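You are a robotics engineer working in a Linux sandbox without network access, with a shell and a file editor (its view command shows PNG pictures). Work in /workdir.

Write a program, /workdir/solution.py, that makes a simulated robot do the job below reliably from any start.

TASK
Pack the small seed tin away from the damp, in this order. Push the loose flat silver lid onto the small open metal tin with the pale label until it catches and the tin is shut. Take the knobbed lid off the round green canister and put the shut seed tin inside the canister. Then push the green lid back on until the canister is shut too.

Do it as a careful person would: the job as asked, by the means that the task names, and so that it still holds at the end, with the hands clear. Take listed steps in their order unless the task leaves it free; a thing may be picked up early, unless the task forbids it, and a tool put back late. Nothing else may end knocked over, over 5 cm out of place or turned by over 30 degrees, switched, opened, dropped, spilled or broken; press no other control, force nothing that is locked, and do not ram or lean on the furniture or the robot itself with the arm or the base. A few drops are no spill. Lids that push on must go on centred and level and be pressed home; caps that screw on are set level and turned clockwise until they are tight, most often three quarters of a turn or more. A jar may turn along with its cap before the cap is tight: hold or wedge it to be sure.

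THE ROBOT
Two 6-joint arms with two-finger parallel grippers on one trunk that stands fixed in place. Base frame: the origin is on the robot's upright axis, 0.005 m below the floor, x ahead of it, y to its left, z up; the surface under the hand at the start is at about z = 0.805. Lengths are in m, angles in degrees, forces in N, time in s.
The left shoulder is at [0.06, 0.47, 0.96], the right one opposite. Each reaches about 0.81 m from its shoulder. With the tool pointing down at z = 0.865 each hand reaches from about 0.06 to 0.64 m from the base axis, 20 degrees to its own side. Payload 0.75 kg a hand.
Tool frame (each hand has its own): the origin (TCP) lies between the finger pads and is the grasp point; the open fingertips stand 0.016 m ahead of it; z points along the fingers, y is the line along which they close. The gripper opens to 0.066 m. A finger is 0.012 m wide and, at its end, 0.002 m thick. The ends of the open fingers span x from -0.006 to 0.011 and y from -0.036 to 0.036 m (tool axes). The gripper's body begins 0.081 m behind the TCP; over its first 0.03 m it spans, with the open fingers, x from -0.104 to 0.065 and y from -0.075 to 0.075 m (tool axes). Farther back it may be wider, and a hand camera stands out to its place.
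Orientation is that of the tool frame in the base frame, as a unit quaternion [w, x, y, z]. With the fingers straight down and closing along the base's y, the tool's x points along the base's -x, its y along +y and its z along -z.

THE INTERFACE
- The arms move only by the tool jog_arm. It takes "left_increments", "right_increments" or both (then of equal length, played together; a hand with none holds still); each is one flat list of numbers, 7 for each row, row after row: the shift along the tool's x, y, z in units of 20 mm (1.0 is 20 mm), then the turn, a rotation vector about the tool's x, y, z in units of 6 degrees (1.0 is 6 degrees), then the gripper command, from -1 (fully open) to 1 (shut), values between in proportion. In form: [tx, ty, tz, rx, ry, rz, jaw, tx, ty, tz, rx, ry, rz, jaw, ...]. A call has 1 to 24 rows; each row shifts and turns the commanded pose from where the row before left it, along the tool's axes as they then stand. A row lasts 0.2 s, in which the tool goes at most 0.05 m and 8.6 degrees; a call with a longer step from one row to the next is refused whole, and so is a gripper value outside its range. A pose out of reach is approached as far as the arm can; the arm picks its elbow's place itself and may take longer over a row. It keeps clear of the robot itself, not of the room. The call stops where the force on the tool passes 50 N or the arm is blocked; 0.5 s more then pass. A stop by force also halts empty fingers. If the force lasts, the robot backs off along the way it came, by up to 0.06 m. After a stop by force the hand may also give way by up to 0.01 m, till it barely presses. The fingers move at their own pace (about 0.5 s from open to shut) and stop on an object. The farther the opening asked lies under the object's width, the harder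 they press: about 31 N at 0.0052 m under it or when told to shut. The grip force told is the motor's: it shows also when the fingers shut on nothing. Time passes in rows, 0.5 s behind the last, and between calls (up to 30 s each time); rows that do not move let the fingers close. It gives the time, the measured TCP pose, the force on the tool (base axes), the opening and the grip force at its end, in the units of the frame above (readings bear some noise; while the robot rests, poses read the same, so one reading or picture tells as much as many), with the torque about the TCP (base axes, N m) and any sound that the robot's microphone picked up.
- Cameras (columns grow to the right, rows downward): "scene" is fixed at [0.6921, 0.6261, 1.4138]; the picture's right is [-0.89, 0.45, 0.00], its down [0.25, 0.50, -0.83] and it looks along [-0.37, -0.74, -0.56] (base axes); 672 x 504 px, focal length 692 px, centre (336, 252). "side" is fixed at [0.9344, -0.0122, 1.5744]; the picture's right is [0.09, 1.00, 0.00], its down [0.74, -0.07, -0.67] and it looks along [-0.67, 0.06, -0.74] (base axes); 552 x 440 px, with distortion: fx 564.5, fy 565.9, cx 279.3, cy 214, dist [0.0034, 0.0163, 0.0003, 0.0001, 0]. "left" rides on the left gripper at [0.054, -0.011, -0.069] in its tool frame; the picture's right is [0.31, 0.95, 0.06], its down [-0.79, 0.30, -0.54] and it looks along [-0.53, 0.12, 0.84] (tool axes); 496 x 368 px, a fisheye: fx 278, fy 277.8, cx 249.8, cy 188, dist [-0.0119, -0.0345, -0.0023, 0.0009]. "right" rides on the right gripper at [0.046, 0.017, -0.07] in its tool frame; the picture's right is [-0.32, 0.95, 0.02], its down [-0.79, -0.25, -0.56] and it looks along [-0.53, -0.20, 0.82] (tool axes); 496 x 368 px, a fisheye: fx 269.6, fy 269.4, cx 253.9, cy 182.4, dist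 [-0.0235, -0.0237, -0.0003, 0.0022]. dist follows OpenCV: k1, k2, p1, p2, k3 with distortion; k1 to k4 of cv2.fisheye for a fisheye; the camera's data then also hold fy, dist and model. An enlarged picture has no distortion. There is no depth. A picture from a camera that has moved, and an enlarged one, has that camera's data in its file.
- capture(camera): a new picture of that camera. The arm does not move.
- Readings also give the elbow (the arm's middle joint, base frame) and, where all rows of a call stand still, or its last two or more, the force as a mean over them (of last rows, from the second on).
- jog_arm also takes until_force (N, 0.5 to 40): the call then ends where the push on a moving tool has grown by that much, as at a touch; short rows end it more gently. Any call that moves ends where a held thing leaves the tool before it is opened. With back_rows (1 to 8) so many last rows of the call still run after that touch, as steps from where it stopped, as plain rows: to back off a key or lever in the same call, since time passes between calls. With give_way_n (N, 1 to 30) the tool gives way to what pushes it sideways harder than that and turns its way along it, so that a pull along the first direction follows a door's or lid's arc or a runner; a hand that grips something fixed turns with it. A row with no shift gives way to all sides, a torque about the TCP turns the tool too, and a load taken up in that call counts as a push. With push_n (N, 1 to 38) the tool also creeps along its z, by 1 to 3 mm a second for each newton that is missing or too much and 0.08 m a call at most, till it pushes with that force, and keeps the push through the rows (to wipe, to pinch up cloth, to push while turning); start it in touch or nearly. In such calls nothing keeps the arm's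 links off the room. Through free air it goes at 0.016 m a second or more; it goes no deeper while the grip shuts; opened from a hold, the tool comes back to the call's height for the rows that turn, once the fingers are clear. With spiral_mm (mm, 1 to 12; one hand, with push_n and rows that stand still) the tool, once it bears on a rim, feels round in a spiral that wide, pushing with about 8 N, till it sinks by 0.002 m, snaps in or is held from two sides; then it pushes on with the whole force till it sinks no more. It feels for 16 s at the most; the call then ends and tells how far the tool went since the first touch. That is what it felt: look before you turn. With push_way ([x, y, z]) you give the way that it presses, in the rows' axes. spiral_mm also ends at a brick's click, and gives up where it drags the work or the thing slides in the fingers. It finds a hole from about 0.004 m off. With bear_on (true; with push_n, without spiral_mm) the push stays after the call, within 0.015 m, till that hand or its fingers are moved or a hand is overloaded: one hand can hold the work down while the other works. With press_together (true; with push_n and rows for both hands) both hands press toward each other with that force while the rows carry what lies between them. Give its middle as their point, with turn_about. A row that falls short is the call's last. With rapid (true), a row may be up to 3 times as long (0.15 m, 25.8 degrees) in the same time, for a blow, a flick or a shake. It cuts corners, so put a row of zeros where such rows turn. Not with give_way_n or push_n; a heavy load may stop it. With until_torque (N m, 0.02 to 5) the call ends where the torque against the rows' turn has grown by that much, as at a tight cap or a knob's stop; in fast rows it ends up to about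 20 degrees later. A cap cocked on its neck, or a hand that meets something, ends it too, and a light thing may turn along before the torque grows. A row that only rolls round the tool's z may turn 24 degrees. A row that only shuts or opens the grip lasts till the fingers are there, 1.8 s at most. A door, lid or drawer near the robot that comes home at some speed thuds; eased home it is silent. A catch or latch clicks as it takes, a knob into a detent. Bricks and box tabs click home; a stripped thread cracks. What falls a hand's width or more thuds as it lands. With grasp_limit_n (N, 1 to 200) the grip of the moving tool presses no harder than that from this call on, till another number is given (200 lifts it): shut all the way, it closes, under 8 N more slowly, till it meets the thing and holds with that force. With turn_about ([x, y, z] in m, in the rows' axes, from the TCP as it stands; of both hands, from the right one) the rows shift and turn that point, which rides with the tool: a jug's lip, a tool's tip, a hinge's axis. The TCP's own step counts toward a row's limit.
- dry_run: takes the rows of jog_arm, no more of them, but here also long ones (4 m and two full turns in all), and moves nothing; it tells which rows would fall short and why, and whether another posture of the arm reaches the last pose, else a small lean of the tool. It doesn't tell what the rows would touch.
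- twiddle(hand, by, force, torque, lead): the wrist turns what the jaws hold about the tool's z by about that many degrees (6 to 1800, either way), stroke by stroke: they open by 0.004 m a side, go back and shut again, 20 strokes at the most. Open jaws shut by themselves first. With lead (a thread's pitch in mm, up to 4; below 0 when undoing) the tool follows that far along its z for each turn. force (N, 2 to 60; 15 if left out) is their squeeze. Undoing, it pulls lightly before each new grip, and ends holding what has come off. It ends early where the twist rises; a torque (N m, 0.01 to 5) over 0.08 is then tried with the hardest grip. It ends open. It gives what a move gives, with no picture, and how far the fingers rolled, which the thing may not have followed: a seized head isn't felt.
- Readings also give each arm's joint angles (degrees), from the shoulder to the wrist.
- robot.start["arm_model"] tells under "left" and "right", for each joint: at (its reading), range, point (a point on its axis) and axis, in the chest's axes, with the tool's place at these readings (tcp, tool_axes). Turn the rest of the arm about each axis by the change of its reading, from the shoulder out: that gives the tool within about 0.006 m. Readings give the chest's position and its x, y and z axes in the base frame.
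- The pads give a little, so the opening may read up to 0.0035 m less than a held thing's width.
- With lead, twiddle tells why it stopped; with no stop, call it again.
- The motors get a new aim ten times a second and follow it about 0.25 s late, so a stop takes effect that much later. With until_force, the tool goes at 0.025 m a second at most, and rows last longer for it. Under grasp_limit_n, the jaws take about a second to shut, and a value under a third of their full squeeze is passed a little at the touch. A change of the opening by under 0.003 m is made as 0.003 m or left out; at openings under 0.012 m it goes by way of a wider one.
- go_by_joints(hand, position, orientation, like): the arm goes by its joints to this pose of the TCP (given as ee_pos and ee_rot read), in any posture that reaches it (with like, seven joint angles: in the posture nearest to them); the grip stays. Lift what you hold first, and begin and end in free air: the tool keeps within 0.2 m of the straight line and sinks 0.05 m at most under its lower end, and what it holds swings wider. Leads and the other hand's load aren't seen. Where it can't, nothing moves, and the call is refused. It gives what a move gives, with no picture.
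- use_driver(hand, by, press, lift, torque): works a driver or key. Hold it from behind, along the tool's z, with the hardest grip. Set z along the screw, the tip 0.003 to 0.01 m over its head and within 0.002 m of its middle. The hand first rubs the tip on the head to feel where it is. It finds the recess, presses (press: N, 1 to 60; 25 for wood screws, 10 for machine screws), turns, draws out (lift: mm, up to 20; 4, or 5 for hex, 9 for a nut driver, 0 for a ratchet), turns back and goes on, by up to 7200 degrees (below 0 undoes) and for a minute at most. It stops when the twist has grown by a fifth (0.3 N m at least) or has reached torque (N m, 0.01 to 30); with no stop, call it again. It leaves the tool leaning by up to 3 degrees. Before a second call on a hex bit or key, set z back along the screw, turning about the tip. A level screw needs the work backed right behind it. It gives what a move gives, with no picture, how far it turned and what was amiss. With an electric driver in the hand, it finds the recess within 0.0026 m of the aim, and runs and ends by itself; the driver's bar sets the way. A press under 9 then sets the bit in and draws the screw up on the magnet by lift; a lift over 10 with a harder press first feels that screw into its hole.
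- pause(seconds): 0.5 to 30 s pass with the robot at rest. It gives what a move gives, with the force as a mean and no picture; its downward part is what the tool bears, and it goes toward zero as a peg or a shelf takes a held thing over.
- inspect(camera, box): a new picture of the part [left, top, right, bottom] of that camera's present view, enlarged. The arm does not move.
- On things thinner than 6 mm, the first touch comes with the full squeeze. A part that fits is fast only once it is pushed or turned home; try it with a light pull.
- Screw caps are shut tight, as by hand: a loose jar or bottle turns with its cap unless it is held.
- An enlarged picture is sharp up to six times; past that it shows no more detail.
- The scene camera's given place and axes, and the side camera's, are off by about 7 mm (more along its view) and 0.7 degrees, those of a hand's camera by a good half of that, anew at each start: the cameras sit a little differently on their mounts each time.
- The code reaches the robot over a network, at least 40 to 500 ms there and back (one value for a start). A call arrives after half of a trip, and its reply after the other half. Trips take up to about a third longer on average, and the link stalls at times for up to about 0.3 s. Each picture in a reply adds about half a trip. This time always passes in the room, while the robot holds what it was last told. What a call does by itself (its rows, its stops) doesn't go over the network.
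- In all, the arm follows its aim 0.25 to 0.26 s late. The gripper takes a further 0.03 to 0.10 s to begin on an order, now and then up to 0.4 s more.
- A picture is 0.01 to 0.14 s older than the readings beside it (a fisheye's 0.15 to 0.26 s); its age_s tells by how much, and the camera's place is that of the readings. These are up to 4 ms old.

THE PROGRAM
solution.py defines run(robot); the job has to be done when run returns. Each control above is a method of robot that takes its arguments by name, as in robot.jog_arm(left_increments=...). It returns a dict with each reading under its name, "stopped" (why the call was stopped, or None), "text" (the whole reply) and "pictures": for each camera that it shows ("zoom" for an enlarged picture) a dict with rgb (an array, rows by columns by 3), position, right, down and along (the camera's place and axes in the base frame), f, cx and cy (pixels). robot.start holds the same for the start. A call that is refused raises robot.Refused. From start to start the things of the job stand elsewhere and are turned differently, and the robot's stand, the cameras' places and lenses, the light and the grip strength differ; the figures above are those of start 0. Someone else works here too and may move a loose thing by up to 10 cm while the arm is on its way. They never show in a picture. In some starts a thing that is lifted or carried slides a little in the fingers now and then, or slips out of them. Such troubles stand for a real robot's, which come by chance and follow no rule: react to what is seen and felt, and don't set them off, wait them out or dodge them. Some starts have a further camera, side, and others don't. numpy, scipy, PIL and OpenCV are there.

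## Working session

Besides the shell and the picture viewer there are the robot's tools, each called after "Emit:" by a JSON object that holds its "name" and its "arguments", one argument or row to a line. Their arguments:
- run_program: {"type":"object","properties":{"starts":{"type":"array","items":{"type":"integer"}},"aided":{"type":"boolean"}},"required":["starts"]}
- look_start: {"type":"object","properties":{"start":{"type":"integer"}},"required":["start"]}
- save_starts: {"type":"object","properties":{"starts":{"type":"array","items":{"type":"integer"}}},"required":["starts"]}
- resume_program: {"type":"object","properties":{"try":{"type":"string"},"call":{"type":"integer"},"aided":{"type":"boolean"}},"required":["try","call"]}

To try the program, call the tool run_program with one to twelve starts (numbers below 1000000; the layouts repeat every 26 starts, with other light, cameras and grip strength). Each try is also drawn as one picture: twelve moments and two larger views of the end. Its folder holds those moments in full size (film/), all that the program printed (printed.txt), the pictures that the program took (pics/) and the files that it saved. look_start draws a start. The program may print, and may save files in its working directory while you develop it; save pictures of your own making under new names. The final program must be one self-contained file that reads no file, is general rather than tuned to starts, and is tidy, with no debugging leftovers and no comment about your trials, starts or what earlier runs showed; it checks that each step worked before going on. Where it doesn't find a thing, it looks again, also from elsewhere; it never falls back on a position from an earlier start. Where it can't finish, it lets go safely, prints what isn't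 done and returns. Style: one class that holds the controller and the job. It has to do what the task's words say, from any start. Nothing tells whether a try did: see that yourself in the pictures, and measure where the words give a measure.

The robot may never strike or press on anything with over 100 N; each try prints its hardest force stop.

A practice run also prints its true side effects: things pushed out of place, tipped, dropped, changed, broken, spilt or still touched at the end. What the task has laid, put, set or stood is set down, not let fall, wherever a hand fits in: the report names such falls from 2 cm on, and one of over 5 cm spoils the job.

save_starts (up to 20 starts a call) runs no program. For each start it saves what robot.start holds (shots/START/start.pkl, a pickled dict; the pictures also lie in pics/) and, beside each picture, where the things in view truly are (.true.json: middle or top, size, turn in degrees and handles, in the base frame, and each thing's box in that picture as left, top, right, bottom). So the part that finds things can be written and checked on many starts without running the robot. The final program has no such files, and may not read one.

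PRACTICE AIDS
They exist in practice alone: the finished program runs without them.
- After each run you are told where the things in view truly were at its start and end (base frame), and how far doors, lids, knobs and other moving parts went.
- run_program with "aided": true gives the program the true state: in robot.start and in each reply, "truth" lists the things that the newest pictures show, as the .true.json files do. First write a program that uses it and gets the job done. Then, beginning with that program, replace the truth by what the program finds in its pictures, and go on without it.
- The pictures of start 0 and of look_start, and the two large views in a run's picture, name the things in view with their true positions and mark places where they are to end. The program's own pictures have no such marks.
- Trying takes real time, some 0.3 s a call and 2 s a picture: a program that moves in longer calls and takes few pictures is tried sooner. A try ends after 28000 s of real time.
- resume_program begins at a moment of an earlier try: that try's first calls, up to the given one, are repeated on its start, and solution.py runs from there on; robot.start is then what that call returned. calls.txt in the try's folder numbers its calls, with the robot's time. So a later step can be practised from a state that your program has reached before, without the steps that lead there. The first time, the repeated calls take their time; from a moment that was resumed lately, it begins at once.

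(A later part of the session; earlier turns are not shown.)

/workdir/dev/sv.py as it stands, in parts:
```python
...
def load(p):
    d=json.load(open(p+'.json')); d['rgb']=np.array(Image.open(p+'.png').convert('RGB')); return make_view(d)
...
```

View /workdir/runs/035_start125/film.png

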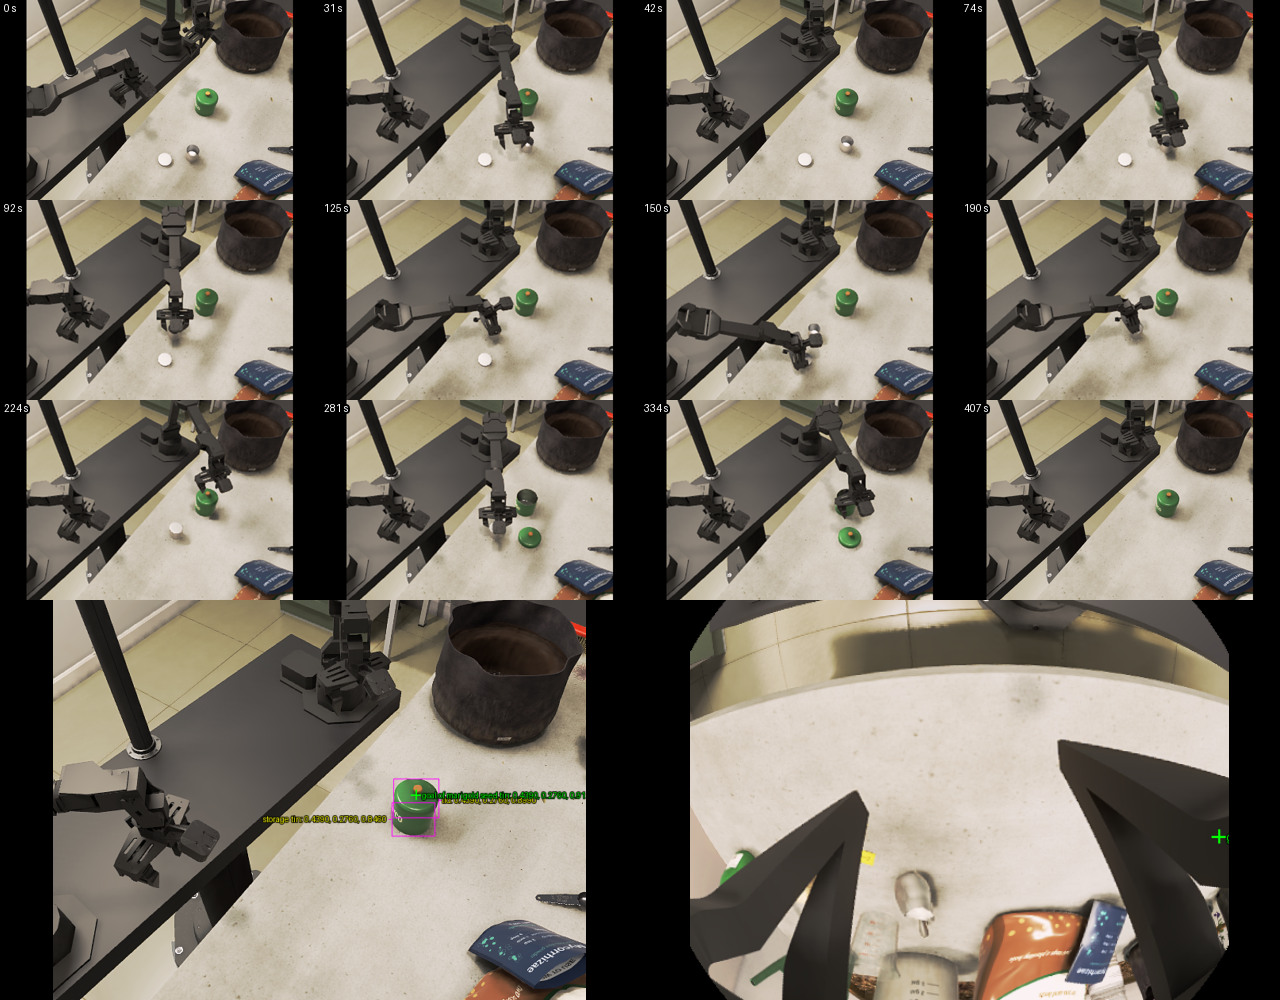

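Emit:
{"name": "run_program", "arguments": {
  "starts": [131,132,133,134,135,136,137,138,139,140,141,142]
}}

```text
start 131: the program ran to its end; ended at 422 s after 204 calls; force stops 0; side effects: none; picture: runs/036_start131/film.png
truly, at the start (base frame, m): marigold seed tin middle [0.495, 0.032, 0.837], turned 107.0 degrees; storage tin middle [0.507, 0.269, 0.853], turned 97.0 degrees; lid middle [0.507, 0.269, 0.906], turned 97.0 degrees; tin lid middle [0.447, -0.145, 0.814], turned -60.0 degrees; grow bag rim middle [0.399, 0.652, 1.001]
truly, at the end (base frame, m): marigold seed tin middle [0.516, 0.263, 0.841], turned 128.0 degrees; storage tin middle [0.514, 0.263, 0.853], turned 98.0 degrees; lid middle [0.514, 0.263, 0.906], turned 96.0 degrees; tin lid middle [0.516, 0.263, 0.867], turned -19.0 degrees; grow bag rim middle [0.399, 0.652, 1.001]; dry leaf middle [0.536, 0.465, 0.809], turned 7.0 degrees
The shut seed tin is in the shut canister.

start 132: the program ran to its end; ended at 374 s after 212 calls; force stops 0; side effects: none; picture: runs/036_start132/film.png
truly, at the start (base frame, m): marigold seed tin middle [0.492, -0.069, 0.819], turned -21.0 degrees; storage tin middle [0.381, 0.119, 0.835], turned -102.0 degrees; lid middle [0.381, 0.119, 0.888], turned -102.0 degrees; tin lid middle [0.485, -0.191, 0.797], turned -38.0 degrees
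truly, at the end (base frame, m): marigold seed tin middle [0.386, 0.115, 0.823], turned -15.0 degrees; storage tin middle [0.382, 0.117, 0.835], turned -102.0 degrees; lid middle [0.382, 0.117, 0.888], turned -102.0 degrees; tin lid middle [0.386, 0.115, 0.849], turned -5.0 degrees; grow bag rim middle [0.407, 0.608, 0.983]; open grow bag middle [0.407, 0.608, 0.867], turned -84.0 degrees
The shut seed tin is in the shut canister.

start 133: the program ran to its end; ended at 408 s after 203 calls; force stops 0; side effects: none; picture: runs/036_start133/film.png
truly, at the start (base frame, m): marigold seed tin middle [0.473, 0.017, 0.825], turned 40.0 degrees; storage tin middle [0.42, 0.135, 0.841], turned -61.0 degrees; lid middle [0.42, 0.135, 0.894], turned -61.0 degrees; tin lid middle [0.417, -0.116, 0.802], turned -107.0 degrees
truly, at the end (base frame, m): marigold seed tin middle [0.433, 0.126, 0.829], turned 41.0 degrees; storage tin middle [0.428, 0.128, 0.841], turned -60.0 degrees; lid middle [0.428, 0.128, 0.894], turned -62.0 degrees; tin lid middle [0.433, 0.126, 0.855], turned -85.0 degrees
The shut seed tin is in the shut canister.

start 134: the program ran to its end; ended at 379 s after 214 calls; force stops 0; side effects: none; picture: runs/036_start134/film.png
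truly, at the start (base frame, m): marigold seed tin middle [0.387, -0.128, 0.825], turned 121.0 degrees; storage tin middle [0.498, 0.066, 0.841], turned -113.0 degrees; lid middle [0.498, 0.066, 0.894], turned -113.0 degrees; tin lid middle [0.462, -0.192, 0.803], turned -121.0 degrees
truly, at the end (base frame, m): marigold seed tin middle [0.511, 0.055, 0.829], turned 145.0 degrees; storage tin middle [0.505, 0.059, 0.841], turned -115.0 degrees; lid middle [0.505, 0.059, 0.894], turned -114.0 degrees; tin lid middle [0.511, 0.055, 0.855], turned -85.0 degrees; grow bag rim middle [0.49, 0.59, 0.989]
The shut seed tin is in the shut canister.

start 135: the program ran to its end; ended at 376 s after 232 calls; force stops 0; side effects: none; picture: runs/036_start135/film.png
truly, at the start (base frame, m): marigold seed tin middle [0.647, -0.114, 0.833], turned 110.0 degrees; storage tin middle [0.48, 0.124, 0.849], turned -148.0 degrees; lid middle [0.48, 0.124, 0.902], turned -148.0 degrees; tin lid middle [0.495, -0.166, 0.811], turned -151.0 degrees
truly, at the end (base frame, m): marigold seed tin middle [0.494, 0.118, 0.837], turned 131.0 degrees; storage tin middle [0.482, 0.118, 0.849], turned -145.0 degrees; lid middle [0.482, 0.118, 0.902], turned -149.0 degrees; tin lid middle [0.494, 0.118, 0.863], turned -134.0 degrees
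The shut seed tin is in the shut canister.

start 136: the program ran to its end; ended at 335 s after 200 calls; force stops 0; side effects: none; picture: runs/036_start136/film.png
truly, at the start (base frame, m): marigold seed tin middle [0.401, -0.06, 0.824], turned 113.0 degrees; storage tin middle [0.538, 0.222, 0.84], turned 41.0 degrees; lid middle [0.538, 0.222, 0.893], turned 41.0 degrees; tin lid middle [0.425, -0.141, 0.801], turned -44.0 degrees
truly, at the end (base frame, m): marigold seed tin middle [0.554, 0.221, 0.828], turned 139.0 degrees; storage tin middle [0.543, 0.22, 0.84], turned 40.0 degrees; lid middle [0.543, 0.22, 0.893], turned 40.0 degrees; tin lid middle [0.554, 0.221, 0.854], turned -53.0 degrees; grow bag rim middle [0.399, 0.651, 0.988]
The shut seed tin is in the shut canister.

start 137: the program ran to its end; ended at 446 s after 267 calls; force stops 0; side effects: none; picture: runs/036_start137/film.png
truly, at the start (base frame, m): marigold seed tin middle [0.539, 0.038, 0.833], turned -88.0 degrees; storage tin middle [0.517, 0.27, 0.849], turned 114.0 degrees; lid middle [0.517, 0.27, 0.902], turned 114.0 degrees; tin lid middle [0.489, -0.145, 0.811], turned -84.0 degrees
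truly, at the end (base frame, m): marigold seed tin middle [0.538, 0.264, 0.837], turned -60.0 degrees; storage tin middle [0.525, 0.261, 0.849], turned 115.0 degrees; lid middle [0.525, 0.261, 0.902], turned 112.0 degrees; tin lid middle [0.538, 0.264, 0.863], turned -47.0 degrees; grow bag rim middle [0.425, 0.651, 0.997]
Setback: the seed tin does not show where it was.
The shut seed tin is in the shut canister.

start 138: the program ran to its end; ended at 419 s after 235 calls; force stops 0; side effects: none; picture: runs/036_start138/film.png
truly, at the start (base frame, m): marigold seed tin middle [0.605, -0.1, 0.831], turned 64.0 degrees; storage tin middle [0.478, 0.145, 0.847], turned 136.0 degrees; lid middle [0.478, 0.145, 0.9], turned 136.0 degrees; small spray bottle middle [0.511, -0.895, 0.914], turned 104.0 degrees; ball of twine middle [0.576, -0.782, 0.837], turned -66.0 degrees; plant label middle [0.513, -0.569, 0.803], turned -23.0 degrees
truly, at the end (base frame, m): marigold seed tin middle [0.491, 0.13, 0.835], turned 93.0 degrees; storage tin middle [0.483, 0.135, 0.847], turned 137.0 degrees; lid middle [0.484, 0.136, 0.899], turned 135.0 degrees; tin lid middle [0.491, 0.13, 0.861], turned -12.0 degrees
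The shut seed tin is in the shut canister.

start 139: the program ran to its end; ended at 348 s after 175 calls; force stops 0; side effects: none; picture: runs/036_start139/film.png
truly, at the start (base frame, m): marigold seed tin middle [0.435, -0.035, 0.835], turned 8.0 degrees; storage tin middle [0.561, 0.031, 0.851], turned 103.0 degrees; tin lid middle [0.474, -0.163, 0.812], turned -105.0 degrees; lid middle [0.561, 0.031, 0.904], turned 103.0 degrees
truly, at the end (base frame, m): marigold seed tin middle [0.576, 0.015, 0.839], turned 2.0 degrees; storage tin middle [0.565, 0.023, 0.851], turned 104.0 degrees; grow bag rim middle [0.4, 0.625, 0.998]; lid middle [0.565, 0.023, 0.904], turned 101.0 degrees; tin lid middle [0.576, 0.015, 0.865], turned -115.0 degrees
The shut seed tin is in the shut canister.

start 140: the program ran to its end; ended at 380 s after 222 calls; force stops 0; side effects: none; picture: runs/036_start140/film.png
truly, at the start (base frame, m): marigold seed tin middle [0.589, -0.107, 0.83], turned 117.0 degrees; storage tin middle [0.526, 0.085, 0.846], turned -37.0 degrees; lid middle [0.526, 0.085, 0.899], turned -37.0 degrees; tin lid middle [0.475, -0.155, 0.807], turned -154.0 degrees
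truly, at the end (base frame, m): marigold seed tin middle [0.539, 0.069, 0.834], turned 96.0 degrees; storage tin middle [0.53, 0.079, 0.846], turned -38.0 degrees; lid middle [0.53, 0.079, 0.899], turned -36.0 degrees; tin lid middle [0.539, 0.069, 0.86], turned -178.0 degrees
The shut seed tin is in the shut canister.

start 141: the program ran to its end; ended at 346 s after 196 calls; force stops 0; side effects: none; picture: runs/036_start141/film.png
truly, at the start (base frame, m): marigold seed tin middle [0.498, 0.009, 0.83], turned 179.0 degrees; storage tin middle [0.451, 0.192, 0.846], turned -13.0 degrees; lid middle [0.451, 0.192, 0.899], turned -13.0 degrees; tin lid middle [0.412, -0.17, 0.808], turned -138.0 degrees; grow bag rim middle [0.434, 0.637, 0.994]; open grow bag middle [0.434, 0.637, 0.878], turned -92.0 degrees
truly, at the end (base frame, m): marigold seed tin middle [0.463, 0.185, 0.834], turned -161.0 degrees; storage tin middle [0.457, 0.186, 0.846], turned -14.0 degrees; lid middle [0.457, 0.186, 0.899], turned -13.0 degrees; tin lid middle [0.463, 0.185, 0.86], turned -115.0 degrees; grow bag rim middle [0.434, 0.637, 0.994]
Setback: the seed tin does not show where it was.
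The shut seed tin is in the shut canister.

start 142: the program ran to its end; ended at 447 s after 232 calls; force stops 0; side effects: none; picture: runs/036_start142/film.png
truly, at the start (base frame, m): marigold seed tin middle [0.575, 0.033, 0.82], turned 133.0 degrees; storage tin middle [0.422, 0.205, 0.836], turned -131.0 degrees; lid middle [0.422, 0.205, 0.889], turned -131.0 degrees; plant label middle [0.517, -0.591, 0.792], turned -134.0 degrees; ball of twine middle [0.571, -0.75, 0.826], turned -95.0 degrees; small spray bottle trigger middle [0.546, -0.932, 0.972], turned to -0.0 degrees (shut 0.0, open 20.0); small spray bottle middle [0.538, -0.903, 0.904], turned 105.0 degrees
truly, at the end (base frame, m): marigold seed tin middle [0.426, 0.192, 0.824], turned 135.0 degrees; storage tin middle [0.426, 0.196, 0.836], turned -132.0 degrees; lid middle [0.426, 0.196, 0.889], turned -132.0 degrees; tin lid middle [0.426, 0.192, 0.85], turned -20.0 degrees
truly, parts that move: small spray bottle trigger turns from 0 (shut) to 20 (open) degrees: -0 at the start, -0 to -0 on the way, -0 at the end
The shut seed tin is in the shut canister.
```

```bash
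cd /workdir && python3 - <<'E'
import glob,json,numpy as np,cv2
rows=[]
for run,p in (('035_start120',(0.494,-0.062,0.822)),('035_start125',(0.533,0.034,0.83)),('036_start137',(0.539,0.038,0.833)),('036_start141',(0.498,0.009,0.83))):
    fs=sorted(glob.glob(f'runs/{run}/pics/*_scene.png'))[1:3]; col=[]
    for f in fs:
        d=json.load(open(f[:-3]+'json')); im=cv2.imread(f); l=np.array([d['right'],d['down'],d['along']])@(np.array(p)-d['position'])
        u=np.array([d['cx'],d['cy']])+d['f']*l[:2]/l[2]; h=int(d['f']*0.2/l[2])
        c=cv2.resize(cv2.getRectSubPix(im,(2*h,2*h),tuple(map(float,u))),(320,320)); cv2.drawMarker(c,(160,160),(0,0,255),0,10); cv2.putText(c,run[4:]+' '+f[-13:-10],(4,16),0,.5,(0,0,255),1); col.append(c)
    rows.append(np.vstack(col))
cv2.imwrite('dev/v.png',np.hstack(rows))
E
cmp dev/main.py solution.py && cmp solution.py runs/036_start142/solution.py && echo same
```

```text
same
```

View /workdir/dev/v.png

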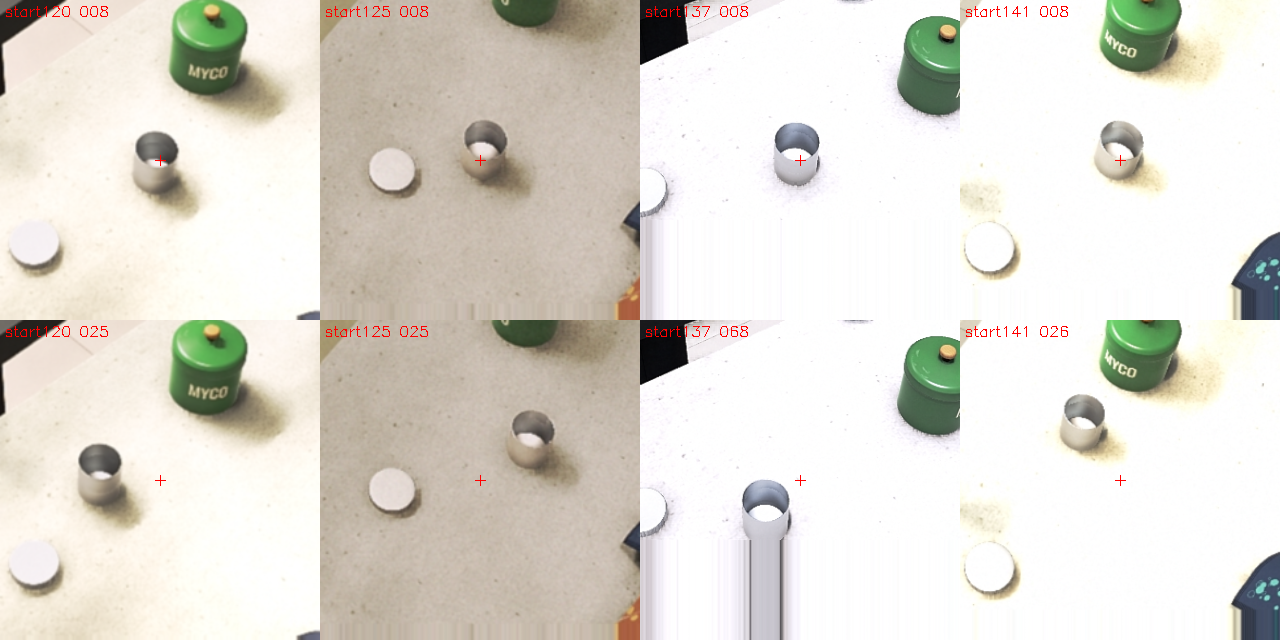

